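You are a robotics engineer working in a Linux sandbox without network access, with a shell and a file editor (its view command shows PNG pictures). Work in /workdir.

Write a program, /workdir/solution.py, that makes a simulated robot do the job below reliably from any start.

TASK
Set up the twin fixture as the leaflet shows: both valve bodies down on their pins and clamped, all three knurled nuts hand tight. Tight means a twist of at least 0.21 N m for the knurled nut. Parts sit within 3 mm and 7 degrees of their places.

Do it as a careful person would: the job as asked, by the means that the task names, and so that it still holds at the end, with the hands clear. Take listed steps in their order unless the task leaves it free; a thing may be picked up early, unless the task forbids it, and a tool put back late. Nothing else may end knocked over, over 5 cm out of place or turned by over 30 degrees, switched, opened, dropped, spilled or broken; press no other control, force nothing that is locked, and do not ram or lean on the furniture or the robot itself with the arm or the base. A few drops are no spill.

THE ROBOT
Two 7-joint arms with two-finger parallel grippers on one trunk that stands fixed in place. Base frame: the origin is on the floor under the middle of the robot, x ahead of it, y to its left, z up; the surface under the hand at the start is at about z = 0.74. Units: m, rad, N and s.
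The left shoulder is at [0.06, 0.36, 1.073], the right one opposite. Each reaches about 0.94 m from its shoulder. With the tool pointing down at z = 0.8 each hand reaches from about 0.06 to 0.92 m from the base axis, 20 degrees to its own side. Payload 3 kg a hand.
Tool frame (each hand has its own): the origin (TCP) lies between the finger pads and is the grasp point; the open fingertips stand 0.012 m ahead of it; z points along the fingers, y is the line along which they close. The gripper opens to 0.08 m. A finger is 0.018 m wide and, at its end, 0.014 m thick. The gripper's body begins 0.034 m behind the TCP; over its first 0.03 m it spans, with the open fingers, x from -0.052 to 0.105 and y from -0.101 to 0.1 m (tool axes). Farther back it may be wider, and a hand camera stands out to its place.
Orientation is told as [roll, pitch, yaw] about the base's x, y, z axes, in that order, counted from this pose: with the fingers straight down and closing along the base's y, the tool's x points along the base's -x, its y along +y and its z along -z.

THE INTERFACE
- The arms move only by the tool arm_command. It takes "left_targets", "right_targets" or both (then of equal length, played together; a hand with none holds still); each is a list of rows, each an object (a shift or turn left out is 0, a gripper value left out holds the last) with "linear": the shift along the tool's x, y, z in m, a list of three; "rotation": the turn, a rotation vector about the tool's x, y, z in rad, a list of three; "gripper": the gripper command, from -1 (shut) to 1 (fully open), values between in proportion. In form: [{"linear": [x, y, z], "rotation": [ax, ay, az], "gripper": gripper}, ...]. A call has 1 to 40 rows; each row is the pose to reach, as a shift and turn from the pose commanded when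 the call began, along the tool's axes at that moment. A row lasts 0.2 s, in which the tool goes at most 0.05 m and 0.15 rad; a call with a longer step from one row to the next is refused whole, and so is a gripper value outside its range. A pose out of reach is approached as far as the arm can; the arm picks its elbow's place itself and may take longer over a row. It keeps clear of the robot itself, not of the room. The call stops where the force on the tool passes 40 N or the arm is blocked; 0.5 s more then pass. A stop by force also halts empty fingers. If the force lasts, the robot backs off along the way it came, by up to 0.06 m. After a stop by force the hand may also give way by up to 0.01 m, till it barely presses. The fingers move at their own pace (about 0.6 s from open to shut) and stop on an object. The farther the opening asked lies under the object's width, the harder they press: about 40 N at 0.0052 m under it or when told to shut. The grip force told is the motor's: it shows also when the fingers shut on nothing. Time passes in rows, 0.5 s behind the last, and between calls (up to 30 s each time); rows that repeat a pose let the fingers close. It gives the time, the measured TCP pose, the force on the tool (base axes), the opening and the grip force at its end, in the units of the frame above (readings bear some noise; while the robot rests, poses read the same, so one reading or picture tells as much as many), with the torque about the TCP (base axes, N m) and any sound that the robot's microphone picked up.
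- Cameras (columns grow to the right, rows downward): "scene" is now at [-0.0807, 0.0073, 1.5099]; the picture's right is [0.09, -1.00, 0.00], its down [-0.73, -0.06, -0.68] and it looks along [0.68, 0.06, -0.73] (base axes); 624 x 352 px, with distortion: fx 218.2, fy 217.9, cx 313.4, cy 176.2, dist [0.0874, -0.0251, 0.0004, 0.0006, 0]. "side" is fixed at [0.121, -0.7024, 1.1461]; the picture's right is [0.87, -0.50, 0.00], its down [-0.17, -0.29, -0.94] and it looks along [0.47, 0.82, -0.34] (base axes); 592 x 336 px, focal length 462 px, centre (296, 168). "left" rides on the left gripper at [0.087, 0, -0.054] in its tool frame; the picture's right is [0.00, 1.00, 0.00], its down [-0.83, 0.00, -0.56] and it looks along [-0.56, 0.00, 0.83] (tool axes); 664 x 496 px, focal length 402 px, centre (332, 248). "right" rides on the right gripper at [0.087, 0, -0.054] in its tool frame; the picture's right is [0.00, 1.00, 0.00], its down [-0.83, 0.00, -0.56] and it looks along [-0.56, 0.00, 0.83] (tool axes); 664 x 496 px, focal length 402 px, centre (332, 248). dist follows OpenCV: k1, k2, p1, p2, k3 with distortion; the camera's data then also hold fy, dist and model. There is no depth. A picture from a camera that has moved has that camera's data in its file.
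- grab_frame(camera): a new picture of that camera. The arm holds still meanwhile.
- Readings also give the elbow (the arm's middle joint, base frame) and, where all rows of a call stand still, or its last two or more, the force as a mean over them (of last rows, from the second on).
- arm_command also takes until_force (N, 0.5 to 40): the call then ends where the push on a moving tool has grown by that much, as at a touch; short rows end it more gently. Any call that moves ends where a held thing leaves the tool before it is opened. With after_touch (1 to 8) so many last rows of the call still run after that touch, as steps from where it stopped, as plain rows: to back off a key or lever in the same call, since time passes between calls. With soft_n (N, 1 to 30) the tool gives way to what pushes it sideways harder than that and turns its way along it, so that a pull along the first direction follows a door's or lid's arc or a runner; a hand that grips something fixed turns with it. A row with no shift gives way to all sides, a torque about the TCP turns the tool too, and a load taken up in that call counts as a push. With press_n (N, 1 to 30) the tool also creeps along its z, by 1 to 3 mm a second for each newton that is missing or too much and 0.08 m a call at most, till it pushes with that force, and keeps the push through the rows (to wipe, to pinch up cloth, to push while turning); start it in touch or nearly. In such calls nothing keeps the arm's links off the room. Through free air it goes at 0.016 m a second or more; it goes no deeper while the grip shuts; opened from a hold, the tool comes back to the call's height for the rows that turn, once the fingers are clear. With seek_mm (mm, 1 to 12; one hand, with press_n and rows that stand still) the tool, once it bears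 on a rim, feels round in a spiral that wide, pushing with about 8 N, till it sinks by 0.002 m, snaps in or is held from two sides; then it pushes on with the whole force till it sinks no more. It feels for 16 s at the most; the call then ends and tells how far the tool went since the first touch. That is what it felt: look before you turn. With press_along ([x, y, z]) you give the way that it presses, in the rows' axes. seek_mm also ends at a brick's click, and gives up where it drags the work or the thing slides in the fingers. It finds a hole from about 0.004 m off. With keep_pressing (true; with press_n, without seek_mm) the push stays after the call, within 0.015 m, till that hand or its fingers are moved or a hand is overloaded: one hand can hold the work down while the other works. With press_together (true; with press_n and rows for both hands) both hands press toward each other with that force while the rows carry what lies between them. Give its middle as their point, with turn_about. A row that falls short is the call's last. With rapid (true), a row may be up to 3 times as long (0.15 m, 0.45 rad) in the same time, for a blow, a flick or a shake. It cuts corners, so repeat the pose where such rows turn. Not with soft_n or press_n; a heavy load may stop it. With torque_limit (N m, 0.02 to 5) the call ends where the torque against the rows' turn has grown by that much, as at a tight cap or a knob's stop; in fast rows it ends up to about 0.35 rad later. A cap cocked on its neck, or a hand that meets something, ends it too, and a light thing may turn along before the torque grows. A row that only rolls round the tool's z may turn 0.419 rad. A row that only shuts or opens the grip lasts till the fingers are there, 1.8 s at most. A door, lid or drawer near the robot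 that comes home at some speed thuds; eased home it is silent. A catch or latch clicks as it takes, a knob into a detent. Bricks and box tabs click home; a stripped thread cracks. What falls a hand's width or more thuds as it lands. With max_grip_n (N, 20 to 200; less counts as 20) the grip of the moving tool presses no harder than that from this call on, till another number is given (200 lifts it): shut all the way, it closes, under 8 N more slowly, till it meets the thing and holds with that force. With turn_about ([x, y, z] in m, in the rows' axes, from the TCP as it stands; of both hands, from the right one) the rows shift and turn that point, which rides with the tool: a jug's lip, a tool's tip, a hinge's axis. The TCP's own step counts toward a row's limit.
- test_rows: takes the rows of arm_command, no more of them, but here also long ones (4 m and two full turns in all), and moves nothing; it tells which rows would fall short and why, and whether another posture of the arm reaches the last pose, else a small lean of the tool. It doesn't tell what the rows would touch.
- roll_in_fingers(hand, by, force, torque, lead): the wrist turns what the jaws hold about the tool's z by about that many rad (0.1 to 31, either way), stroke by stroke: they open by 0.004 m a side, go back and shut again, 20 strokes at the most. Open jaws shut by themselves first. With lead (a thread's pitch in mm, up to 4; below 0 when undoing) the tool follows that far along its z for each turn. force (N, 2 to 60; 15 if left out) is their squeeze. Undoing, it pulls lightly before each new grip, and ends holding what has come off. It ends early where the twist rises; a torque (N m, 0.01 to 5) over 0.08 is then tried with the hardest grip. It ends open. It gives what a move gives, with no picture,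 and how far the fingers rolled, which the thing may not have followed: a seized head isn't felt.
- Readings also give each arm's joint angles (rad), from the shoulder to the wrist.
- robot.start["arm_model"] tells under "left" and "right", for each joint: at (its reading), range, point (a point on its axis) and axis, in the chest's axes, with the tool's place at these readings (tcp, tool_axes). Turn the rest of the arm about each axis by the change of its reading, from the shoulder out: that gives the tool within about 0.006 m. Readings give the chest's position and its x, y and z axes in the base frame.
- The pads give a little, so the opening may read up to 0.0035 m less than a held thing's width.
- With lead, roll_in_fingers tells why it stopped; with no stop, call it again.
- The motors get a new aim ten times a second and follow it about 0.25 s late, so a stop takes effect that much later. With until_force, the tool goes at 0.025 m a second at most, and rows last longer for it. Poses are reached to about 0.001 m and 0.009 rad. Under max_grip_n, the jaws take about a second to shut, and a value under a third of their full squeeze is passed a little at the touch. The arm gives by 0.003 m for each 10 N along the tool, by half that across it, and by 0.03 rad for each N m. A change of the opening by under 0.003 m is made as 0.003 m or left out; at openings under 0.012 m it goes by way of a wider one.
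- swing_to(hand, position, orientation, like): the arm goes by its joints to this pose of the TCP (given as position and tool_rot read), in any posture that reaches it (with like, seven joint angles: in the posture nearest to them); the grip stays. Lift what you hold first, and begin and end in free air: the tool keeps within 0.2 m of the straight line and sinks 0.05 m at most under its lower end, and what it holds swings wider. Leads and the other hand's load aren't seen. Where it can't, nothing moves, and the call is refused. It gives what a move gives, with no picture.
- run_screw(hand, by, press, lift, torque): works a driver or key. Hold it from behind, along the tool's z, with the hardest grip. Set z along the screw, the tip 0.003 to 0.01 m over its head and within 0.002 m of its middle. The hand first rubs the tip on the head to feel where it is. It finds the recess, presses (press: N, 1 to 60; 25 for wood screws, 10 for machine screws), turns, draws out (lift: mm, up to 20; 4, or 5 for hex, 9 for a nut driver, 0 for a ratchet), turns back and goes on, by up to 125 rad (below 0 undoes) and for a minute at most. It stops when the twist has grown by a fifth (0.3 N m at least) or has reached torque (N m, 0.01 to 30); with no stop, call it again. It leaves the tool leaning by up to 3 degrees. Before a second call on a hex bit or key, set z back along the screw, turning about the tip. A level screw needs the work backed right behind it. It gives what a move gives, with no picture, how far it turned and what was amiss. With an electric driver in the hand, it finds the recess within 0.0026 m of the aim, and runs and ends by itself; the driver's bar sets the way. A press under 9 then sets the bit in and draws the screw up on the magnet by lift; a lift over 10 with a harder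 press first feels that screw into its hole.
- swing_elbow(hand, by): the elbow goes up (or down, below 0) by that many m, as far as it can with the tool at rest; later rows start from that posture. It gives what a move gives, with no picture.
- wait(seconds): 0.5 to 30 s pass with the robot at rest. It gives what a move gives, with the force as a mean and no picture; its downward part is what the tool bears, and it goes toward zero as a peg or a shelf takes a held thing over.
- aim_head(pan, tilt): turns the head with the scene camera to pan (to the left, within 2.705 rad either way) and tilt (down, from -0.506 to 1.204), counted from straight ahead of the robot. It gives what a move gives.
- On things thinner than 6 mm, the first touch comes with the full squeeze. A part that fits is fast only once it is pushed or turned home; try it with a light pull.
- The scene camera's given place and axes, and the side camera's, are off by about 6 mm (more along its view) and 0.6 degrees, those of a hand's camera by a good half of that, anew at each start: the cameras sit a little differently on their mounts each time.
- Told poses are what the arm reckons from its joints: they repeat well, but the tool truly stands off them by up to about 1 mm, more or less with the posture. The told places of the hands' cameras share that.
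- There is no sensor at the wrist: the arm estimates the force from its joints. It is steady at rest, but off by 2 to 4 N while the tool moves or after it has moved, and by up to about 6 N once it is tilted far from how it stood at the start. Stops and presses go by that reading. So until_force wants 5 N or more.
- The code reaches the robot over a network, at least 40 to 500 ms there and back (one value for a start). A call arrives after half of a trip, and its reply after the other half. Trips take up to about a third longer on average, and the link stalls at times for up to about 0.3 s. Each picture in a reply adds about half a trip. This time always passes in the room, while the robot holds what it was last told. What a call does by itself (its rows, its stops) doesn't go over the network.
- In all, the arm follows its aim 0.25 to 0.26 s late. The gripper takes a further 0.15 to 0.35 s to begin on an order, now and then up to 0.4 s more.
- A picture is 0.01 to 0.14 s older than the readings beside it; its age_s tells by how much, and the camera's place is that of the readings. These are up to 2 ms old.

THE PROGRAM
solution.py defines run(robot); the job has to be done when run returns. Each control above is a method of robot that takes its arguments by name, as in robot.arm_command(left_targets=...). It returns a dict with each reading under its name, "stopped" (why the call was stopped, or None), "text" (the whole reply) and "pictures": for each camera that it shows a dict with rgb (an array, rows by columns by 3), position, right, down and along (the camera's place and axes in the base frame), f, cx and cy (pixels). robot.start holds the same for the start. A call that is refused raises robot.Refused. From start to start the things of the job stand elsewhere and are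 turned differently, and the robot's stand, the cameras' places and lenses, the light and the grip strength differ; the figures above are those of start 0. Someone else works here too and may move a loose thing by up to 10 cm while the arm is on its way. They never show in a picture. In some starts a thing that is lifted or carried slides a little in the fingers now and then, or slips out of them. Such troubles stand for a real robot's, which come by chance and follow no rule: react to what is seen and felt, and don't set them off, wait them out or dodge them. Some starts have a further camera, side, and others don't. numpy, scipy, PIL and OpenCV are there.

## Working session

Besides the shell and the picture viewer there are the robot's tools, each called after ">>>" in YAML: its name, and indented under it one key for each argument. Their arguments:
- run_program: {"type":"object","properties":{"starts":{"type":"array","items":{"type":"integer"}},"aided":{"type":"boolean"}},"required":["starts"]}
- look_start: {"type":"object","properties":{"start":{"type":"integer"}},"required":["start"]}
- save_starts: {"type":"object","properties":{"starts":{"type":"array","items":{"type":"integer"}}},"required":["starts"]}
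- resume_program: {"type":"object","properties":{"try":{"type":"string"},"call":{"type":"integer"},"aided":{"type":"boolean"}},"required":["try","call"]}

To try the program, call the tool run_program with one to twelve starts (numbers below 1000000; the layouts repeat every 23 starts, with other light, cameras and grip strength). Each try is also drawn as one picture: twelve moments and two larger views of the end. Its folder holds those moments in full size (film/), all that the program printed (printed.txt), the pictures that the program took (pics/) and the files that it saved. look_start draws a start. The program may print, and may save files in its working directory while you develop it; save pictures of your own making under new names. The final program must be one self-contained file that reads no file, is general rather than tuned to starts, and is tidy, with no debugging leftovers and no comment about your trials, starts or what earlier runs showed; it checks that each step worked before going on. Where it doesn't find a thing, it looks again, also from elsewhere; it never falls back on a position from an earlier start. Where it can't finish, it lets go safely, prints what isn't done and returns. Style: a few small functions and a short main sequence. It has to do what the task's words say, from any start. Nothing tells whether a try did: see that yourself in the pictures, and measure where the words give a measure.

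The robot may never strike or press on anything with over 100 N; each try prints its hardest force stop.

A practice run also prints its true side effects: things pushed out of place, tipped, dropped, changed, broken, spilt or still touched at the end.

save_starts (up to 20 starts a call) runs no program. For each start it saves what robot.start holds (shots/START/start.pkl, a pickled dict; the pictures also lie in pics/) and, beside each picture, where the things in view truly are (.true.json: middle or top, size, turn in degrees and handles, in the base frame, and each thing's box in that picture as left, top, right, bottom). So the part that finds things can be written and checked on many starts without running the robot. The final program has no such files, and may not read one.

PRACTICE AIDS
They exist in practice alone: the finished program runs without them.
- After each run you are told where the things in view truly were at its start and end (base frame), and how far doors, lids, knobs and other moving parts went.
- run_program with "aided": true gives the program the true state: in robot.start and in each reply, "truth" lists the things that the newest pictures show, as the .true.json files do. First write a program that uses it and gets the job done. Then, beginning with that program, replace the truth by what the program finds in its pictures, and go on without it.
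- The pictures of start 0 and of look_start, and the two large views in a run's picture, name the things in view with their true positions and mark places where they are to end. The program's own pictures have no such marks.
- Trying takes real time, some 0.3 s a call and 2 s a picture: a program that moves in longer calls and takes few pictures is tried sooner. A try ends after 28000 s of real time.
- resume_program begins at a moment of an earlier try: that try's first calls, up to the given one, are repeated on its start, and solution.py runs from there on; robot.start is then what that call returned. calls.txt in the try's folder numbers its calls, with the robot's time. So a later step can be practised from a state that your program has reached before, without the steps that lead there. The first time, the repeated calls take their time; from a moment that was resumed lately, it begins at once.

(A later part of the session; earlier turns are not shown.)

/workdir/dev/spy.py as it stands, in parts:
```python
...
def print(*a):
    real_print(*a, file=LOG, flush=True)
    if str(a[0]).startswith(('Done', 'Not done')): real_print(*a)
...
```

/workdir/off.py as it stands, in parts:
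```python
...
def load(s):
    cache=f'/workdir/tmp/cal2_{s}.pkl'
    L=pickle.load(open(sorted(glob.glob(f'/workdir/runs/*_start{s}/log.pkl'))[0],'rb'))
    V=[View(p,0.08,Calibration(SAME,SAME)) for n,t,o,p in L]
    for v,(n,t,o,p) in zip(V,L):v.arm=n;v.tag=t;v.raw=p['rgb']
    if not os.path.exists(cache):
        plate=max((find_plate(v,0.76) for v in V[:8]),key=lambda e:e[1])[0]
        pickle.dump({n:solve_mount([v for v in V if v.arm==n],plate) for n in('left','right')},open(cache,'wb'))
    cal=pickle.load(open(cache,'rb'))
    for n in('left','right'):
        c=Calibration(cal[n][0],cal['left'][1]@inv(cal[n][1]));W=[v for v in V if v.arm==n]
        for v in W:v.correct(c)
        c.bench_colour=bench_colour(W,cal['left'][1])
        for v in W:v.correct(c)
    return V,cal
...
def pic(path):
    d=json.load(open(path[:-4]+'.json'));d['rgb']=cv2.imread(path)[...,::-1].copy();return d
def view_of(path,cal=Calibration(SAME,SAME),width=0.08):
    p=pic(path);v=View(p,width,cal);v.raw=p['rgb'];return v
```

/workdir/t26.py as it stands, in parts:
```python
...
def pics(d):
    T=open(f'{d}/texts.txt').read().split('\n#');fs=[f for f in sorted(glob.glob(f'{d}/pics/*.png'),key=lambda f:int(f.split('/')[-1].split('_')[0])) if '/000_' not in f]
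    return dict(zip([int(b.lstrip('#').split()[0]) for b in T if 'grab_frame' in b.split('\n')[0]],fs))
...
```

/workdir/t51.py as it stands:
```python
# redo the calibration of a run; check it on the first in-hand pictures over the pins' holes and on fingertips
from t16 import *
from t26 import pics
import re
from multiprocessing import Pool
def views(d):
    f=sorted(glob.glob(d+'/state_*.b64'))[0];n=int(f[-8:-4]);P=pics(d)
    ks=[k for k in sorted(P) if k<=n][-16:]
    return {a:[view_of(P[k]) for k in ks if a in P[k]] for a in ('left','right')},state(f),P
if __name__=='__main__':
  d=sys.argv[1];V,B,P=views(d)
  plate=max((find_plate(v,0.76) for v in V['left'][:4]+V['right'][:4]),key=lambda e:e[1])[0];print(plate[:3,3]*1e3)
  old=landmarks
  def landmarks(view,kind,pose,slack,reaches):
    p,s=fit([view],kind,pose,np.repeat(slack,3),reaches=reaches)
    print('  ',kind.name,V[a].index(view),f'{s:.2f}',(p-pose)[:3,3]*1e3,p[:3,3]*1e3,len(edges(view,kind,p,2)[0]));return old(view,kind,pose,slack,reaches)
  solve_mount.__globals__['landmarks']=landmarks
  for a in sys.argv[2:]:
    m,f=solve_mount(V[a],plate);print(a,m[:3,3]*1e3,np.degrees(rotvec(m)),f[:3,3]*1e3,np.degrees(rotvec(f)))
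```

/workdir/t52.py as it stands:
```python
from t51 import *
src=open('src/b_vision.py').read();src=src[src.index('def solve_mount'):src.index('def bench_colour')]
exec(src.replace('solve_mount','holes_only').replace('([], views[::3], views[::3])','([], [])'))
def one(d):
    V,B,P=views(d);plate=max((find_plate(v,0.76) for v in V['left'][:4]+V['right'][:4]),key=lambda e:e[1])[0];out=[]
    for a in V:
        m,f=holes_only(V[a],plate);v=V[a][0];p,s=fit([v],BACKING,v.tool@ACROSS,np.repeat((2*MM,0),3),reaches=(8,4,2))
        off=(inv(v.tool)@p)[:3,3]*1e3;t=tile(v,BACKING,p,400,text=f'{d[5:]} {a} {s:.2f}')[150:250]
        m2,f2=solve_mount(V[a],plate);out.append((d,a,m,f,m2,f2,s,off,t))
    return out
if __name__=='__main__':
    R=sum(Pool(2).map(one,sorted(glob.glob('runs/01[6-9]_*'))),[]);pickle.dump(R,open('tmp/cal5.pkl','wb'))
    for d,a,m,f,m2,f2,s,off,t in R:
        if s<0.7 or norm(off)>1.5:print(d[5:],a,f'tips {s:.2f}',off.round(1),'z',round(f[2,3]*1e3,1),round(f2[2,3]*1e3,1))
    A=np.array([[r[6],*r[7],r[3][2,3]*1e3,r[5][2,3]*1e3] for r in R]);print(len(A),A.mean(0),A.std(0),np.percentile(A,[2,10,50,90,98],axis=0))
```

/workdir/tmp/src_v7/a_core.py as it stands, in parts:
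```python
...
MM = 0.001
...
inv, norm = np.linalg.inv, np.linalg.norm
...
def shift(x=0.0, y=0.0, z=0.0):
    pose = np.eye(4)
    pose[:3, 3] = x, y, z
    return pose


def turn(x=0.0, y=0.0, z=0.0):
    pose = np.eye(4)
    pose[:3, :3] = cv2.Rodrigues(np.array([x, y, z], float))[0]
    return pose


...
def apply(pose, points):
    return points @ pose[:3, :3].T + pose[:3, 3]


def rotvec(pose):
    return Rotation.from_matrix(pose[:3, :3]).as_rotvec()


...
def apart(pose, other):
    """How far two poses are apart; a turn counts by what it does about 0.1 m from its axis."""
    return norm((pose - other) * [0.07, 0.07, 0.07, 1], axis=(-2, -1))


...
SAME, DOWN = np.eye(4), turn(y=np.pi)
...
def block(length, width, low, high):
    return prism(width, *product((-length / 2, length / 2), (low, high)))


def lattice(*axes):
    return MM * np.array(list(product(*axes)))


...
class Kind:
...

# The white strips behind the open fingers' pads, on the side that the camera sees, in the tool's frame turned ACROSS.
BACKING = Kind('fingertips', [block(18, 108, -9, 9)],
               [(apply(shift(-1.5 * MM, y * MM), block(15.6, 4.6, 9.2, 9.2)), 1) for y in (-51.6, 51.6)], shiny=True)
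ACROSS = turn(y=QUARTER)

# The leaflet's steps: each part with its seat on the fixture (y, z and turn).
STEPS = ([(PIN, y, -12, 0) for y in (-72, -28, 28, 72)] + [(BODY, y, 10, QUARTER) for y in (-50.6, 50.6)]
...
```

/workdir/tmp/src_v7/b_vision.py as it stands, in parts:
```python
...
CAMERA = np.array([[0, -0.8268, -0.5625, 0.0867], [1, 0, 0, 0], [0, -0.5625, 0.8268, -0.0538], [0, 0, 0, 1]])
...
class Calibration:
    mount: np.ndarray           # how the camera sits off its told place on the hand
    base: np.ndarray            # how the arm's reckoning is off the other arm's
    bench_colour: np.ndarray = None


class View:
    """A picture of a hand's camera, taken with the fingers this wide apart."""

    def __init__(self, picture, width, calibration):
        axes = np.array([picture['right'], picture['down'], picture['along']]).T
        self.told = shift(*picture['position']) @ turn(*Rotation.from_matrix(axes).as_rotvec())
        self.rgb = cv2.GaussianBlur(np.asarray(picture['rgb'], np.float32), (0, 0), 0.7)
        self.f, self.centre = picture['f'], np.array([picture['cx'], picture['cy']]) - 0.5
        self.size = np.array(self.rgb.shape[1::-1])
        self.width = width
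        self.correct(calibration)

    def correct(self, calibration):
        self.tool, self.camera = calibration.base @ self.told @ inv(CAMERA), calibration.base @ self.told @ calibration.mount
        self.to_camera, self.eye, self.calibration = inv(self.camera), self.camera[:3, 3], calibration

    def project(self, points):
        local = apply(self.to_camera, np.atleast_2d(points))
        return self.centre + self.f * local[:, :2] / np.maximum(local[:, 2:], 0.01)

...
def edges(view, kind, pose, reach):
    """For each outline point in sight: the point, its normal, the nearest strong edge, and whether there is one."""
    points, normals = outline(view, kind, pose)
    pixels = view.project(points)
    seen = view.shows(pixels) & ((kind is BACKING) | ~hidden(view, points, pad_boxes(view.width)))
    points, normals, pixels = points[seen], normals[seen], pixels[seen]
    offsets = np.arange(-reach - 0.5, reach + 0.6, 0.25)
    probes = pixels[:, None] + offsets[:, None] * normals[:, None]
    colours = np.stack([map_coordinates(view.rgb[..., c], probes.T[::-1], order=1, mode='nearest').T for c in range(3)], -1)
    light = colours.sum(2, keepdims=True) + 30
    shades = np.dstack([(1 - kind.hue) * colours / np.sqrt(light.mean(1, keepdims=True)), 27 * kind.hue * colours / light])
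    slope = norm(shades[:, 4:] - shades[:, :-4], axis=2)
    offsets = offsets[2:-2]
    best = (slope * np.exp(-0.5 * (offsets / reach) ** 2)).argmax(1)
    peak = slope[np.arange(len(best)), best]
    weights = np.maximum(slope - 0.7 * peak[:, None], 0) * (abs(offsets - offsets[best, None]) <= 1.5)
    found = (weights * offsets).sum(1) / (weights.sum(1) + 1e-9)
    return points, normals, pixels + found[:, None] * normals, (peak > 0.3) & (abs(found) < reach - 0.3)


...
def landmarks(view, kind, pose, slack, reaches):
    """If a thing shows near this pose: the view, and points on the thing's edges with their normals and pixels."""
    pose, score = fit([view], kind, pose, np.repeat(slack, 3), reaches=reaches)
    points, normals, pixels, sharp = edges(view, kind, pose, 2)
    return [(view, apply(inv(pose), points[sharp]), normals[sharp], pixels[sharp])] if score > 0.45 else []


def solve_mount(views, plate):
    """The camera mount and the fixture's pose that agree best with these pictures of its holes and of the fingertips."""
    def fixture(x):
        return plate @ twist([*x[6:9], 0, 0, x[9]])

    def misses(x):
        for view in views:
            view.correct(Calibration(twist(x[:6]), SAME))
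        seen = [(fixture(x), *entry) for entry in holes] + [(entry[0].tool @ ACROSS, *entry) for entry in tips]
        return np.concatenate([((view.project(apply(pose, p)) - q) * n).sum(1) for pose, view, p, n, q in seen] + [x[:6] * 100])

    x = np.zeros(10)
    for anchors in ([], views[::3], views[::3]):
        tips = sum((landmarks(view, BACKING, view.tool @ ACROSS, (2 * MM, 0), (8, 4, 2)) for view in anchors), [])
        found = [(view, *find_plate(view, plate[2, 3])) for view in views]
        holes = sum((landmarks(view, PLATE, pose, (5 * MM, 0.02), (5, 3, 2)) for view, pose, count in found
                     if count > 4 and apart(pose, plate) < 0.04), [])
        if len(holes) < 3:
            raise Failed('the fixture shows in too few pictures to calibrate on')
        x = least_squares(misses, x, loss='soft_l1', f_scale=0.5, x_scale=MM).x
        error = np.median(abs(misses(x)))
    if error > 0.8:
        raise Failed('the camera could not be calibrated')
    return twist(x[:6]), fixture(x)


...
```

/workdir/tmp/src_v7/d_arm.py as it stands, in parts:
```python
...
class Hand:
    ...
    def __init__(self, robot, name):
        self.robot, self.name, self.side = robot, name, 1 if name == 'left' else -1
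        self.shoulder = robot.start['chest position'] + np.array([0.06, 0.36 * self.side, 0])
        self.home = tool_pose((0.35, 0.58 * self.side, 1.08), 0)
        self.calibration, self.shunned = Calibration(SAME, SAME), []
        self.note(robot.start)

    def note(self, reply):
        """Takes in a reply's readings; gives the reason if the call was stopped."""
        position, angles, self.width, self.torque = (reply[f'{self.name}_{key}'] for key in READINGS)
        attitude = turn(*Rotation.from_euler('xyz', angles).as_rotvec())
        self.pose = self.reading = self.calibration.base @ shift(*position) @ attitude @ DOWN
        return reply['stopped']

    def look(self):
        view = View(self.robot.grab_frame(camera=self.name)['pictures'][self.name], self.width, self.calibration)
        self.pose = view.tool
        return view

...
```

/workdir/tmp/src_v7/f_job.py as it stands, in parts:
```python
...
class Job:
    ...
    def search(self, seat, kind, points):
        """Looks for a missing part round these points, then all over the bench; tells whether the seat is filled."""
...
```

View /workdir/tmp/o.png

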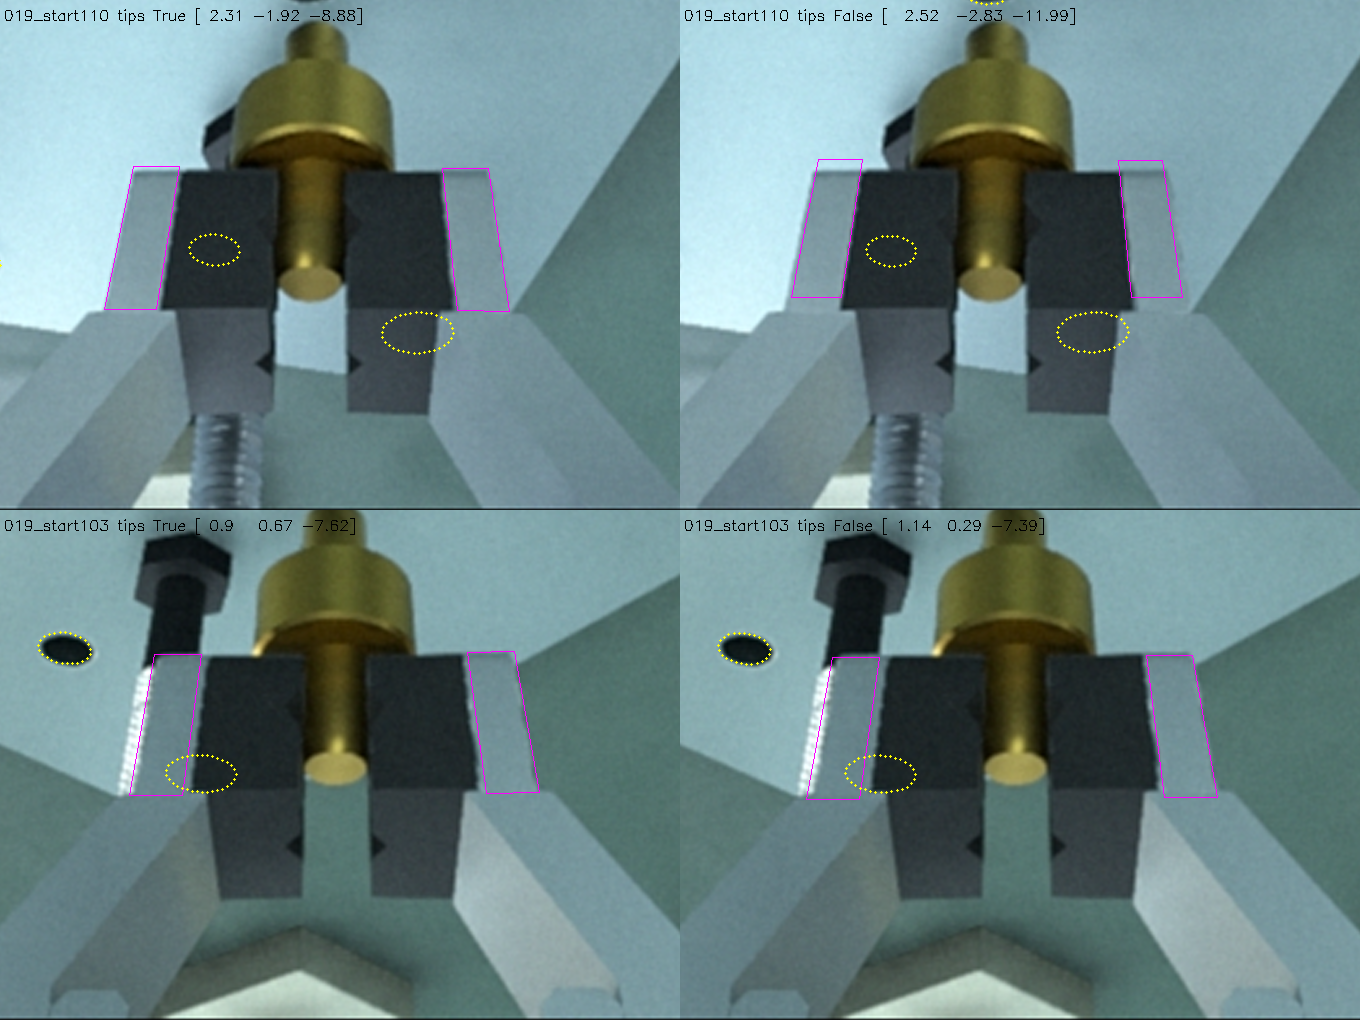

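```bash
cd /workdir; sed -n '/^#3 /,/^#4 /p' runs/019_start110/texts.txt | cut -c1-400 | head; cat > t58.py <<'E'
from t51 import *
out=[]
for d in sorted(glob.glob('runs/01[6-9]_*')):
    T=open(d+'/texts.txt').read().split('\n#');P=pics(d);seen={}
    for i,b in enumerate(T[:40]):
        if 'grab_frame' in b.split('\n')[0]:
            n=int(b.split()[0]);a='left' if 'left' in P[n] else 'right';prev=T[i-1]
            pos=eval(re.search(a+r'_position: (\[.*?\])',prev)[1]);rot=eval(re.search(a+r'_tool_rot: (\[.*?\])',prev)[1])
            tool=shift(*pos)@turn(*Rotation.from_euler('xyz',rot).as_rotvec())@DOWN
            j=json.load(open(P[n][:-4]+'.json'));told=shift(*j['position'])@turn(*Rotation.from_matrix(np.array([j['right'],j['down'],j['along']]).T).as_rotvec())
            e=inv(CAMERA)@inv(tool)@told;seen.setdefault(a,[]).append(np.r_[e[:3,3]*1e3,np.degrees(rotvec(e)),j['f']])
    for a,v in seen.items():
        v=np.array(v);out.append(v.mean(0))
        if norm(v.mean(0)[:3])>0.5:print(d,a,v.mean(0),v.std(0))
print(np.mean(out,0),np.std(out,0),np.min(out,0),np.max(out,0))
E
python3 t58.py
```

```text
#3 grab_frame {'camera': 'left'}
taken
#4 arm_command {'left_targets': 6}
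runs/016_start24 left [  0.54   0.15   1.45  -0.03  -0.04   0.03 401.5 ] [0.17 0.31 0.21 0.02 0.05 0.03 0.  ]
runs/016_start24 right [ -0.51   0.43   0.13  -0.02  -0.02   0.03 401.5 ] [0.25 0.46 0.43 0.04 0.02 0.05 0.  ]
runs/016_start25 left [ -0.42  -0.31  -0.02  -0.05  -0.04   0.09 401.5 ] [0.35 0.37 0.36 0.04 0.1  0.04 0.  ]
runs/016_start25 right [  0.63   0.43   0.14  -0.03  -0.     0.06 401.5 ] [0.44 0.37 0.34 0.07 0.08 0.02 0.  ]
runs/016_start29 left [ -0.46   0.19   0.45   0.08   0.    -0.02 401.5 ] [0.48 0.28 0.53 0.08 0.04 0.06 0.  ]
runs/016_start29 right [  0.2   -0.62  -0.4    0.07   0.01  -0.01 401.5 ] [0.49 0.54 0.46 0.05 0.07 0.06 0.  ]
runs/016_start30 right [  0.52   0.15   0.26  -0.02  -0.1    0.   401.5 ] [0.22 0.17 0.26 0.06 0.04 0.06 0.  ]
runs/016_start32 right [ -0.33   0.53   0.23   0.02  -0.1    0.07 401.5 ] [0.32 0.4  0.29 0.04 0.05 0.05 0.  ]
runs/016_start36 left [  0.7   -0.14   0.18  -0.     0.04   0.04 401.5 ] [0.38 0.26 0.44 0.06 0.09 0.04 0.  ]
runs/016_start36 right [ -0.37   0.9    0.19   0.04   0.09   0.08 401.5 ] [0.58 0.54 0.5  0.08 0.1  0.1  0.  ]
runs/016_start40 right [  0.49  -0.12   0.03  -0.02   0.05   0.01 401.5 ] [0.51 0.34 0.63 0.06 0.07 0.08 0.  ]
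runs/016_start41 left [  0.29   0.3    0.44   0.01   0.02   0.07 401.5 ] [0.41 0.29 0.41 0.05 0.14 0.09 0.  ]
runs/016_start41 right [ -0.9    0.24   0.22   0.01   0.09   0.07 401.5 ] [0.42 0.6  0.52 0.07 0.1  0.05 0.  ]
runs/016_start42 left [ -0.63  -0.13   0.34   0.09  -0.07  -0.06 401.5 ] [0.56 0.09 0.3  0.07 0.07 0.14 0.  ]
runs/016_start42 right [  0.34  -0.36  -0.2    0.07  -0.05   0.04 401.5 ] [0.29 0.25 0.39 0.05 0.07 0.06 0.  ]
runs/016_start43 left [ -0.45  -0.26   0.06   0.05  -0.07   0.01 401.5 ] [0.31 0.35 0.19 0.05 0.1  0.04 0.  ]
runs/016_start43 right [  0.61  -0.1   -0.16   0.04  -0.08   0.04 401.5 ] [0.36 0.24 0.21 0.05 0.05 0.06 0.  ]
runs/016_start45 left [ -0.41  -0.28  -0.1    0.05   0.03  -0.06 401.5 ] [0.27 0.31 0.37 0.05 0.01 0.08 0.  ]
runs/016_start45 right [  0.73  -0.02  -0.15   0.04   0.07  -0.07 401.5 ] [0.33 0.55 0.4  0.02 0.04 0.05 0.  ]
runs/017_start0 right [ -0.34  -0.38  -0.15   0.01  -0.02  -0.03 401.5 ] [0.41 0.25 0.31 0.04 0.05 0.06 0.  ]
runs/017_start11 right [  0.23  -0.52  -0.33   0.02   0.04  -0.06 401.5 ] [0.53 0.21 0.21 0.08 0.05 0.04 0.  ]
runs/017_start12 left [ -0.09   0.24   0.55  -0.03   0.01  -0.08 401.5 ] [0.46 0.22 0.39 0.09 0.09 0.07 0.  ]
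runs/017_start12 right [ -0.18  -0.43  -0.41  -0.02   0.03  -0.06 401.5 ] [0.45 0.39 0.3  0.07 0.14 0.06 0.  ]
runs/017_start14 left [  0.25   0.4    0.3    0.02   0.03  -0.01 401.5 ] [0.43 0.33 0.3  0.06 0.09 0.05 0.  ]
runs/017_start14 right [ -0.68  -0.04  -0.04   0.01   0.06  -0.02 401.5 ] [0.45 0.54 0.25 0.06 0.09 0.09 0.  ]
runs/017_start16 left [ -0.55  -0.13   0.15  -0.     0.01   0.06 401.5 ] [0.3  0.44 0.32 0.04 0.04 0.04 0.  ]
runs/017_start16 right [  0.58  -0.36  -0.44  -0.03   0.02   0.02 401.5 ] [0.51 0.6  0.33 0.09 0.08 0.04 0.  ]
runs/017_start18 left [  0.07  -0.5    0.08   0.01   0.01   0.   401.5 ] [0.33 0.32 0.35 0.05 0.06 0.04 0.  ]
runs/017_start18 right [  0.33   0.57  -0.09   0.04   0.04   0.01 401.5 ] [0.37 0.31 0.31 0.07 0.05 0.05 0.  ]
runs/017_start20 left [ -0.04   0.08   0.62   0.04   0.02   0.01 401.5 ] [0.32 0.45 0.3  0.09 0.11 0.05 0.  ]
runs/017_start20 right [ -0.7   -0.45  -0.12   0.05   0.03   0.03 401.5 ] [0.46 0.43 0.53 0.07 0.06 0.05 0.  ]
runs/017_start21 right [  0.42   0.36   0.14  -0.01   0.01   0.02 401.5 ] [0.56 0.19 0.24 0.02 0.05 0.05 0.  ]
runs/017_start22 right [  0.59   0.32   0.18  -0.01   0.01  -0.07 401.5 ] [0.3  0.4  0.3  0.03 0.05 0.04 0.  ]
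runs/017_start3 right [  0.56   0.42   0.25   0.08  -0.05  -0.12 401.5 ] [0.56 0.37 0.39 0.1  0.08 0.05 0.  ]
runs/017_start5 right [  0.5    0.2    0.02  -0.01   0.05   0.03 401.5 ] [0.27 0.27 0.24 0.05 0.09 0.06 0.  ]
runs/017_start8 right [ -0.04   0.68   0.33   0.03  -0.06  -0.01 401.5 ] [0.4  0.41 0.32 0.11 0.05 0.11 0.  ]
runs/018_start0 right [ -0.35  -0.53  -0.24  -0.04  -0.02   0.   401.5 ] [0.45 0.24 0.26 0.09 0.05 0.04 0.  ]
runs/018_start11 right [  0.07  -0.62  -0.04   0.06   0.08  -0.01 401.5 ] [0.44 0.37 0.3  0.07 0.09 0.06 0.  ]
runs/018_start12 left [ -0.23   0.41   0.35  -0.04   0.02  -0.14 401.5 ] [0.34 0.29 0.52 0.04 0.12 0.06 0.  ]
runs/018_start12 right [ -0.39  -0.48  -0.38  -0.04   0.06  -0.08 401.5 ] [0.55 0.42 0.39 0.05 0.1  0.14 0.  ]
runs/018_start14 left [  0.26   0.39   0.51   0.06   0.01  -0.01 401.5 ] [0.36 0.58 0.25 0.08 0.08 0.08 0.  ]
runs/018_start14 right [ -0.68  -0.2   -0.16   0.03   0.09  -0.01 401.5 ] [0.39 0.44 0.35 0.05 0.07 0.06 0.  ]
runs/018_start16 left [ -0.63  -0.15   0.1    0.03   0.02   0.01 401.5 ] [0.27 0.46 0.31 0.02 0.05 0.05 0.  ]
runs/018_start16 right [  0.67  -0.3   -0.29  -0.01   0.02   0.03 401.5 ] [0.34 0.35 0.35 0.05 0.05 0.03 0.  ]
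runs/018_start18 right [  0.39   0.35   0.21   0.05   0.04   0.02 401.5 ] [0.31 0.23 0.25 0.06 0.08 0.08 0.  ]
runs/018_start20 right [ -0.53  -0.36  -0.15   0.05   0.02   0.06 401.5 ] [0.53 0.37 0.21 0.05 0.07 0.1  0.  ]
runs/018_start21 right [  0.45   0.31   0.13  -0.     0.     0.03 401.5 ] [0.64 0.2  0.33 0.04 0.09 0.06 0.  ]
runs/018_start22 right [  0.72   0.12   0.06   0.     0.01  -0.02 401.5 ] [0.32 0.26 0.22 0.05 0.06 0.05 0.  ]
runs/018_start3 right [  0.92   0.74   0.27   0.12  -0.05  -0.12 401.5 ] [0.54 0.18 0.31 0.05 0.07 0.08 0.  ]
runs/018_start5 right [  0.51   0.06  -0.1   -0.03   0.04   0.04 401.5 ] [0.44 0.24 0.16 0.06 0.09 0.06 0.  ]
runs/018_start8 right [  0.09   0.36   0.34   0.05   0.03  -0.   401.5 ] [0.28 0.47 0.54 0.07 0.1  0.11 0.  ]
runs/019_start100 left [ -0.56  -0.02   0.42  -0.01   0.02  -0.04 401.5 ] [0.31 0.25 0.35 0.05 0.05 0.04 0.  ]
runs/019_start101 left [ -0.22  -0.47   0.15  -0.    -0.04   0.02 401.5 ] [0.44 0.32 0.39 0.11 0.1  0.06 0.  ]
runs/019_start101 right [  0.86   0.22   0.15  -0.06  -0.03   0.06 401.5 ] [0.59 0.26 0.18 0.05 0.08 0.06 0.  ]
runs/019_start102 left [  0.36   0.24   0.46  -0.07   0.02   0.06 401.5 ] [0.25 0.29 0.27 0.07 0.09 0.05 0.  ]
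runs/019_start102 right [ -0.6    0.28   0.1   -0.     0.03   0.04 401.5 ] [0.28 0.45 0.45 0.13 0.08 0.06 0.  ]
runs/019_start103 right [  0.28  -0.29  -0.34   0.02  -0.01   0.04 401.5 ] [0.29 0.37 0.29 0.04 0.05 0.04 0.  ]
runs/019_start104 left [ -0.51   0.07   0.16   0.13   0.12  -0.03 401.5 ] [0.39 0.38 0.38 0.07 0.12 0.06 0.  ]
runs/019_start104 right [  0.5   -0.35  -0.36   0.07   0.22  -0.01 401.5 ] [0.28 0.37 0.23 0.11 0.07 0.06 0.  ]
runs/019_start105 left [ -0.49  -0.12   0.21   0.     0.04  -0.02 401.5 ] [0.23 0.25 0.19 0.06 0.05 0.04 0.  ]
runs/019_start105 right [  0.69  -0.16  -0.26  -0.     0.04  -0.   401.5 ] [0.31 0.52 0.23 0.04 0.06 0.04 0.  ]
runs/019_start106 left [  0.04   0.37   0.4    0.02  -0.06  -0.08 401.5 ] [0.26 0.31 0.24 0.07 0.11 0.06 0.  ]
runs/019_start106 right [ -0.42  -0.53  -0.02   0.03  -0.05  -0.05 401.5 ] [0.58 0.6  0.65 0.07 0.04 0.08 0.  ]
runs/019_start107 right [  0.77   0.34   0.07  -0.07   0.08   0.11 401.5 ] [0.53 0.53 0.51 0.05 0.08 0.04 0.  ]
runs/019_start108 left [ -0.56  -0.43   0.19  -0.05  -0.08   0.03 401.5 ] [0.46 0.38 0.43 0.06 0.07 0.07 0.  ]
runs/019_start108 right [  0.47  -0.37   0.11   0.    -0.03   0.02 401.5 ] [0.23 0.3  0.53 0.05 0.08 0.05 0.  ]
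runs/019_start109 left [ -0.56   0.33   0.34  -0.04   0.02  -0.02 401.5 ] [0.39 0.44 0.39 0.03 0.06 0.05 0.  ]
runs/019_start109 right [ -0.1   -0.62  -0.63  -0.02   0.03   0.   401.5 ] [0.43 0.34 0.23 0.03 0.03 0.04 0.  ]
runs/019_start110 left [  0.02   0.35   4.46  -0.01  -0.03   0.02 401.5 ] [0.5  0.44 0.32 0.03 0.1  0.07 0.  ]
runs/019_start110 right [ -0.52  -0.38  -0.18   0.05   0.02  -0.   401.5 ] [0.41 0.5  0.44 0.05 0.06 0.06 0.  ]
runs/019_start111 left [  0.26   0.34   0.38   0.04  -0.11  -0.02 401.5 ] [0.4  0.36 0.28 0.07 0.05 0.04 0.  ]
runs/019_start111 right [ -0.65   0.17  -0.11   0.05  -0.09  -0.01 401.5 ] [0.23 0.39 0.23 0.05 0.06 0.04 0.  ]
[ -0.    -0.03   0.14   0.02   0.    -0.   401.5 ] [0.45 0.35 0.52 0.04 0.05 0.05 0.  ] [ -0.9   -0.62  -0.63  -0.07  -0.13  -0.15 401.5 ] [  0.92   0.9    4.46   0.13   0.22   0.11 401.5 ]
```

```bash
cd /workdir; cat > t59.py <<'E'
from t51 import *
O=[]
for s in range(23):
    S=pickle.load(open(f'shots/{s}/start.pkl','rb'))
    for a in('left','right'):
        j=S['pictures'][a];tool=shift(*S[a+'_position'])@turn(*Rotation.from_euler('xyz',S[a+'_tool_rot']).as_rotvec())@DOWN
        told=shift(*j['position'])@turn(*Rotation.from_matrix(np.array([j['right'],j['down'],j['along']]).T).as_rotvec())
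        e=inv(CAMERA)@inv(tool)@told;O.append(np.r_[e[:3,3]*1e3,np.degrees(rotvec(e)),np.abs(S[a+'_tool_rot']).max()*1e3,j['f']])
O=np.array(O);print(O.mean(0),O.std(0),O.min(0),O.max(0),sep='\n')
R=pickle.load(open('tmp/cal5.pkl','rb'));print('mount z',np.sort([r[4][2,3]*1e3 for r in R]).round(1)[[0,1,2,3,4,5,6,7,-3,-2,-1]])
# geometry of the two edges
out=[]
for d,a,m,f,m2,f2,s,off,t in R[::3]:
    if norm(off)>1 or abs(f2[2,3]-.7602)>.0007:continue
    v=views(d)[0][a][0];v.correct(Calibration(m2,SAME));row=[]
    for line in (lambda y:[[9.2,y,-4],[9.2,y,8]],lambda y:[[-5,y,-6],[7,y,-6]]):
        for sd in(-1,1):
            ys=np.arange(45,52,0.05);val=[map_coordinates(v.rgb.mean(2),v.project(apply(v.tool,MM*np.linspace(*np.array(line(sd*y)),20))).T[::-1],order=1).mean() for y in ys]
            g=np.gradient(val);g=np.maximum(g-0.5*g.max(),0);row.append((g*ys).sum()/g.sum())
    out.append(row)
out=np.array(out);print(len(out),out.mean(0),out.std(0))
E
python3 t59.py
```

```text
[  0.03   0.02  -0.01   0.01   0.01  -0.01   0.78 401.5 ]
[0.54 0.47 0.37 0.05 0.06 0.06 1.06 0.  ]
[ -0.93  -0.69  -0.67  -0.1   -0.11  -0.16   0.   401.5 ]
[  1.31   0.94   0.78   0.1    0.12   0.11   4.   401.5 ]
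mount z [-8.9 -8.8 -8.2 -8.1 -7.7 -7.6 -5.6 -5.6  7.9  8.7  8.7]
20 [49.17 49.18 48.02 48.04] [0.04 0.04 0.1  0.12]
```

```bash
cd /workdir; python3 - <<'E'
def sub(f,a,b,n=1):
    s=open(f).read();assert s.count(a)==n,(f,a,s.count(a));open(f,'w').write(s.replace(a,b))
s=open('src/a_core.py').read();i=s.index("# The white strips");j=s.index("# The leaflet's steps")
s=s[:i]+'''# The edges where the open fingers' black pads meet their white backs, in the tool's frame.
TIPS = Kind('fingertips', [block(18, 108, -6, 12)],
            [(edge * [1, side, 1], -1) for edge in (lattice([9.2], [49.2], (-4, 8)), lattice((-5, 7), [48], [-6])) for side in (-1, 1)],
            shiny=True)

'''+s[j:]
open('src/a_core.py','w').write(s)
sub('src/b_vision.py','(kind is BACKING)','(kind is TIPS)')
sub('src/b_vision.py','entry[0].tool @ ACROSS','entry[0].tool')
sub('src/b_vision.py','landmarks(view, BACKING, view.tool @ ACROSS, (2 * MM, 0), (8, 4, 2))','landmarks(view, TIPS, view.tool, (3 * MM, 0), (14, 7, 3, 2))')
sub('src/b_vision.py','''class View:
    """A picture of a hand's camera, taken with the fingers this wide apart."""

    def __init__(self, picture, width, calibration):
        axes = np.array([picture['right'], picture['down'], picture['along']]).T
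        self.told = shift(*picture['position']) @ turn(*Rotation.from_matrix(axes).as_rotvec())
''','''def camera_pose(picture):
    axes = np.array([picture['right'], picture['down'], picture['along']]).T
    return shift(*picture['position']) @ turn(*Rotation.from_matrix(axes).as_rotvec())


class View:
    """A picture of a hand's camera, taken from this pose of the tool with the fingers this wide apart."""

    def __init__(self, picture, told, width, calibration):
        self.told, self.width = told, width
''')
sub('src/b_vision.py','''        self.width = width
        self.correct(calibration)''','''        self.correct(calibration)''')
sub('src/b_vision.py','''        self.tool, self.camera = calibration.base @ self.told @ inv(CAMERA), calibration.base @ self.told @ calibration.mount
''','''        self.tool = calibration.base @ self.told
        self.camera = self.tool @ CAMERA @ calibration.mount
''')
sub('src/b_vision.py','# how the camera sits off its told place on the hand','# how the camera sits off its usual place on the hand')
sub('src/d_arm.py','''        self.note(robot.start)
''','''        self.note(robot.start)
        slide = (inv(self.pose @ CAMERA) @ camera_pose(robot.start['pictures'][name]))[2, 3]
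        self.told_camera = CAMERA @ shift(z=slide if abs(slide) > MM else 0)        # less than that is the readings' noise
''')
sub('src/d_arm.py','''        view = View(self.robot.grab_frame(camera=self.name)['pictures'][self.name], self.width, self.calibration)
''','''        picture = self.robot.grab_frame(camera=self.name)['pictures'][self.name]
        view = View(picture, camera_pose(picture) @ inv(self.told_camera), self.width, self.calibration)
''')
sub('off.py',"V=[View(p,0.08,Calibration(SAME,SAME))","V=[View(p,camera_pose(p)@inv(CAMERA),0.08,Calibration(SAME,SAME))")
sub('off.py',"p=pic(path);v=View(p,width,cal)","p=pic(path);v=View(p,camera_pose(p)@inv(CAMERA@shift(z=next((s for k,s in SLIDES.items() if k[0] in path and k[1] in path),0))),width,cal)")
open('off.py','a').write("SLIDES={('start110/','left'):4.4*MM,('start24/','left'):1.4*MM}\n")
E
sed -i 's/fit(\[v\],BACKING,v.tool@ACROSS,np.repeat((2\*MM,0),3),reaches=(8,4,2))/fit([v],TIPS,v.tool,np.repeat((3*MM,0),3),reaches=(14,7,3,2))/; s/tile(v,BACKING/tile(v,TIPS/; s/s<0.7 or norm(off)>1.5/s<0.8 or norm(off)>1.5 or abs(f2[2,3]-.7602)>.001/; s/cal5/cal6/' t52.py; OMP_NUM_THREADS=1 python3 t52.py
```

```text
016_start40 right tips 0.98 [ 0.3 -0.3 -1.7] z 762.6 761.1
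017_start21 right tips 1.00 [0.1 0.1 0.3] z 758.8 759.0
017_start22 left tips 1.00 [-0.1  0.3  0.5] z 758.8 759.2
017_start3 right tips 1.00 [ 0.3 -0.4  1.7] z 758.6 759.8
018_start20 left tips 1.00 [-0.   0.1 -1.8] z 762.0 760.6
018_start21 right tips 1.00 [0.3 0.7 0.2] z 758.9 759.0
018_start22 left tips 1.00 [0.1 0.2 1.3] z 758.1 759.1
019_start100 right tips 1.00 [ 0.3 -0.1  1.4] z 758.0 759.0
019_start107 right tips 1.00 [0.1 1.1 3.4] z 757.1 759.8
019_start108 right tips 1.00 [-0.3  0.1 -0.4] z 761.6 761.3
96 [  1.     0.06   0.01   0.02 760.24 760.26] [0.02 0.22 0.33 0.66 0.83 0.49] [[  0.98  -0.49  -0.69  -1.47 758.11 759.05]
 [  1.    -0.26  -0.33  -0.66 759.29 759.67]
 [  1.     0.09   0.01   0.04 760.33 760.31]
 [  1.     0.31   0.38   0.55 761.01 760.8 ]
 [  1.     0.45   0.83   1.42 762.01 761.12]]
```

```bash
cd /workdir; grep -h "twist 0" runs/019_start111/log.txt runs/019_start110/log.txt runs/019_start102/log.txt runs/019_start106/log.txt| cut -c1-420; grep -h "roll " runs/019_start111/log.txt | cut -c1-120; grep -A14 "roll_in_fingers" runs/019_start111/texts.txt | tail -32 | cut -c1-330 | grep -v "joint\|elbow\|chest"
```

```text
#396 t1184    twist 0.39 8 -1 3 -4 -1 10 5 7 |26| 39 33 16 19 20 16 9 -6 10 2 4 -1 20 37 37 37 35 18 15 12 |0| -1 5 -1 1 6 3 -1 2 |26| 32 32 20 20 22 11 8 3 -4 -4 2 -4 23 33 42 31 26 26 16 14 |0| -1 -10 -3 -11 -11 0 -1 -8 |26| 35 25 24 14 8 11 15 9 7 7 9 0 22 41 43 39 23 9 8 11 |0|
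#491 t1268    twist 0.30 6 3 -2 -3 6 1 7 6 |26| 26 33 35 35 32 32 33 26 20 6 2 3 4 11 5 -7 1 19 26 36 |0| 3 6 3 8 3 3 -10 -7 |26| 9 9 5 3 -9 7 1 27 19 28 26 25 11 12 9 6 -4 -9 -8 15 |0| -3 3 3 0 -1 0 -3 -1 |26| 11 14 6 5 1 -9 13 24 24 31 23 26 22 17 17 18 15 4 0 -6 |0|
#586 t1351    twist 0.25 3 7 6 0 -2 -5 -6 -3 |26| -2 -7 13 19 24 16 27 36 20 13 9 11 8 6 12 7 4 -4 -10 -4 |0| 11 10 7 -6 -5 -3 3 3 |26| 12 8 14 16 -4 -5 -19 6 24 20 15 16 11 13 9 3 12 4 3 4 |0| 6 3 4 6 5 -11 -10 7 |26| 25 15 12 10 2 1 -3 -3 23 36 32 18 17 23 18 22 13 10 8 5 |0|
#681 t1446    twist 0.35 1 7 7 2 2 3 -4 -1 |26| 23 16 12 9 9 7 -2 1 -4 17 30 40 33 24 28 23 12 16 12 14 |0| 2 -5 -2 2 7 3 4 -7 |26| 25 25 20 24 19 7 6 6 0 0 4 31 35 33 35 43 29 28 24 19 |0| 0 1 6 2 2 4 1 -3 |26| 42 24 18 16 16 6 12 10 9 6 -8 -8 24 30 28 28 29 28 11 14 |0|
#1527 t3331    twist 0.36 -10 0 -4 -10 -5 -14 1 -18 |21| -7 -6 5 25 28 15 22 18 14 37 35 36 10 8 17 12 12 4 -8 -5 |0| -15 -15 -22 -16 -24 1 -19 -34 |22| 5 12 9 -5 0 -13 -2 -6 -7 -3 12 16 23 23 9 14 19 16 13 8 |0| -15 -4 -16 -13 -6 -26 -3 -9 |21| 5 11 8 0 0 -5 4 5 -12 -19 -11 -21 6 27 19 4 11 6 -9 9 |0|
#1623 t3429    twist 0.26 13 2 -9 -3 -7 2 14 0 |21| 19 6 15 11 -13 34 27 21 27 26 24 17 21 12 11 25 6 7 16 14 |0| -4 -2 9 -16 -11 -6 18 0 |21| 20 10 20 -7 -2 2 -14 0 23 16 32 22 13 30 5 16 6 11 20 24 |0| -3 -9 -10 12 4 -18 -3 -6 |21| 19 7 21 12 -13 -12 16 -8 0 15 17 16 32 13 17 8 7 5 -2 2 |0|
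#1719 t3526    twist 0.39 -12 -15 -27 4 -3 -36 -16 -22 |21| 8 11 29 30 13 18 28 12 8 -3 6 9 -1 -22 4 1 -7 -22 -13 21 |0| -4 -11 -35 -24 -19 -19 -15 -7 |21| -15 -2 3 -15 3 9 17 21 -2 8 12 4 5 6 15 -5 15 -11 1 -15 |0| -18 -11 -14 -4 -19 -2 -10 -11 |21| 5 -12 -1 7 -5 -18 -5 29 9 12 15 3 1 7 -15 -3 -19 6 -14 -26 |0|
#423 t1345    twist 0.37 0 -5 -8 -1 0 -5 -5 -9 |22| 19 8 6 3 7 0 8 11 -4 3 26 34 34 33 26 20 18 8 10 6 |0| -11 -1 1 2 -3 -11 -14 -17 |22| 20 15 6 3 8 13 13 7 12 2 -1 -4 13 27 21 19 13 14 6 -3 |0| -7 -4 -14 -17 -16 -19 -10 -12 |22| 10 17 14 16 5 3 8 8 12 9 15 9 -5 -10 11 31 28 25 20 19 |0|
#518 t1445    twist 0.31 -6 -4 -8 -1 -7 -2 -6 -9 |23| 8 12 5 -4 2 -11 -7 18 22 24 22 26 16 10 17 10 14 3 7 3 |0| 0 -2 -8 -6 -14 -10 -10 -8 |22| -6 3 23 33 29 24 9 15 10 13 13 8 -15 -6 -1 -3 -5 -17 10 10 |0| -15 -3 -9 -9 -16 -5 -11 1 |22| 11 6 -2 -11 -22 7 13 3 7 5 7 -1 -2 -11 -4 -6 -11 -10 -15 14 |0|
#614 t1554    twist 0.29 -1 2 14 15 12 18 16 14 |22| 27 15 23 19 9 11 15 18 37 39 47 44 34 33 19 19 17 13 7 9 |0| 7 9 14 14 24 20 25 24 |22| 49 34 38 37 29 17 14 11 11 30 32 35 22 22 23 22 16 20 15 23 |0| 16 20 13 19 11 11 18 14 |22| 33 30 32 18 21 14 9 5 5 27 30 30 18 16 18 22 15 11 -1 4 |0|
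#346 t1196    twist 0.55 13 0 5 20 6 -8 8 12 |37| 44 38 37 40 24 36 40 36 35 43 32 33 16 26 43 52 40 30 55 53 |0| -2 7 2 11 7 8 7 9 |37| 28 31 14 -1 5 30 48 51 58 53 48 35 39 30 31 46 38 38 52 14 |0| -14 -1 10 6 -3 7 6 -12 |37| 46 32 28 22 27 23 8 -6 5 39 63 75 41 56 |0|
#378 t1235    twist 0.48 11 7 15 -5 14 -10 -4 4 |37| 21 42 53 39 29 17 22 9 25 13 12 21 41 55 58 57 47 |0|
#409 t1273    twist 0.51 0 14 25 10 7 -1 -2 1 |37| 24 46 23 6 19 9 15 25 36 21 39 48 42 60 66 71 |0|
#268 t659    roll [689.9  -4.4 827.4] 18.5 7 None
#269 t720    roll [689.9  -4.3 823.5] 15.708 6 None
#270 t745    roll [689.5  -4.5 823. ] 2.356 3 the twist at the wrist rose to the torque asked for
#283 t830    roll [690.   99.7 827.3] 18.326 7 None
#284 t892    roll [690.3  99.5 824.8] 15.533 6 None
#285 t920    roll [690.   99.8 824.4] 2.391 3 the twist at the wrist rose to the torque asked for
#299 t1014    roll [690.1 203.9 831.3] 18.85 7 None
#300 t1076    roll [690.1 203.9 829.6] 15.533 6 None
#301 t1101    roll [689.8 203.4 828.9] 1.937 3 the twist at the wrist rose to the torque asked for
#587 t1365    roll [689.5 203.4 824.8] 0.524 2 the twist at the wrist rose to the torque asked for
--
#301 roll_in_fingers {'hand': 'left', 'by': 31, 'torque': 0.22, 'lead': 1.25}
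clock: 1101.0
left_position: [0.6898, 0.2034, 0.8289]
left_tool_rot: [-0.004, -0.012, -2.359]
left_force: [1.2, -0.8, 0.8]
left_mean force: [1.07, -0.66, 0.82]
left_wrist_torque: [0.11, 0.12, -0.13]
left_width: 0.0446
left_finger_force: 0.2
right_position: [0.35, -0.5807, 1.0792]
right_tool_rot: [0.002, 0.003, 0.0]
right_force: [-0.4, 1.6, -1.3]
right_mean force: [-0.31, 1.76, -1.48]
--
#587 roll_in_fingers {'hand': 'left', 'by': 31, 'torque': 0.22, 'lead': 1.25}
clock: 1365.3
left_position: [0.6895, 0.2034, 0.8248]
left_tool_rot: [-0.002, 0.002, -2.19]
left_force: [-0.1, -0.4, 0.0]
left_mean force: [-0.02, -0.31, 0.1]
left_wrist_torque: [0.03, 0.04, -0.03]
left_width: 0.0453
left_finger_force: 0.2
right_position: [0.35, -0.5806, 1.0792]
right_tool_rot: [0.002, 0.003, 0.0]
right_force: [-1.7, -1.7, -0.4]
right_mean force: [-1.65, -1.53, -0.24]
```

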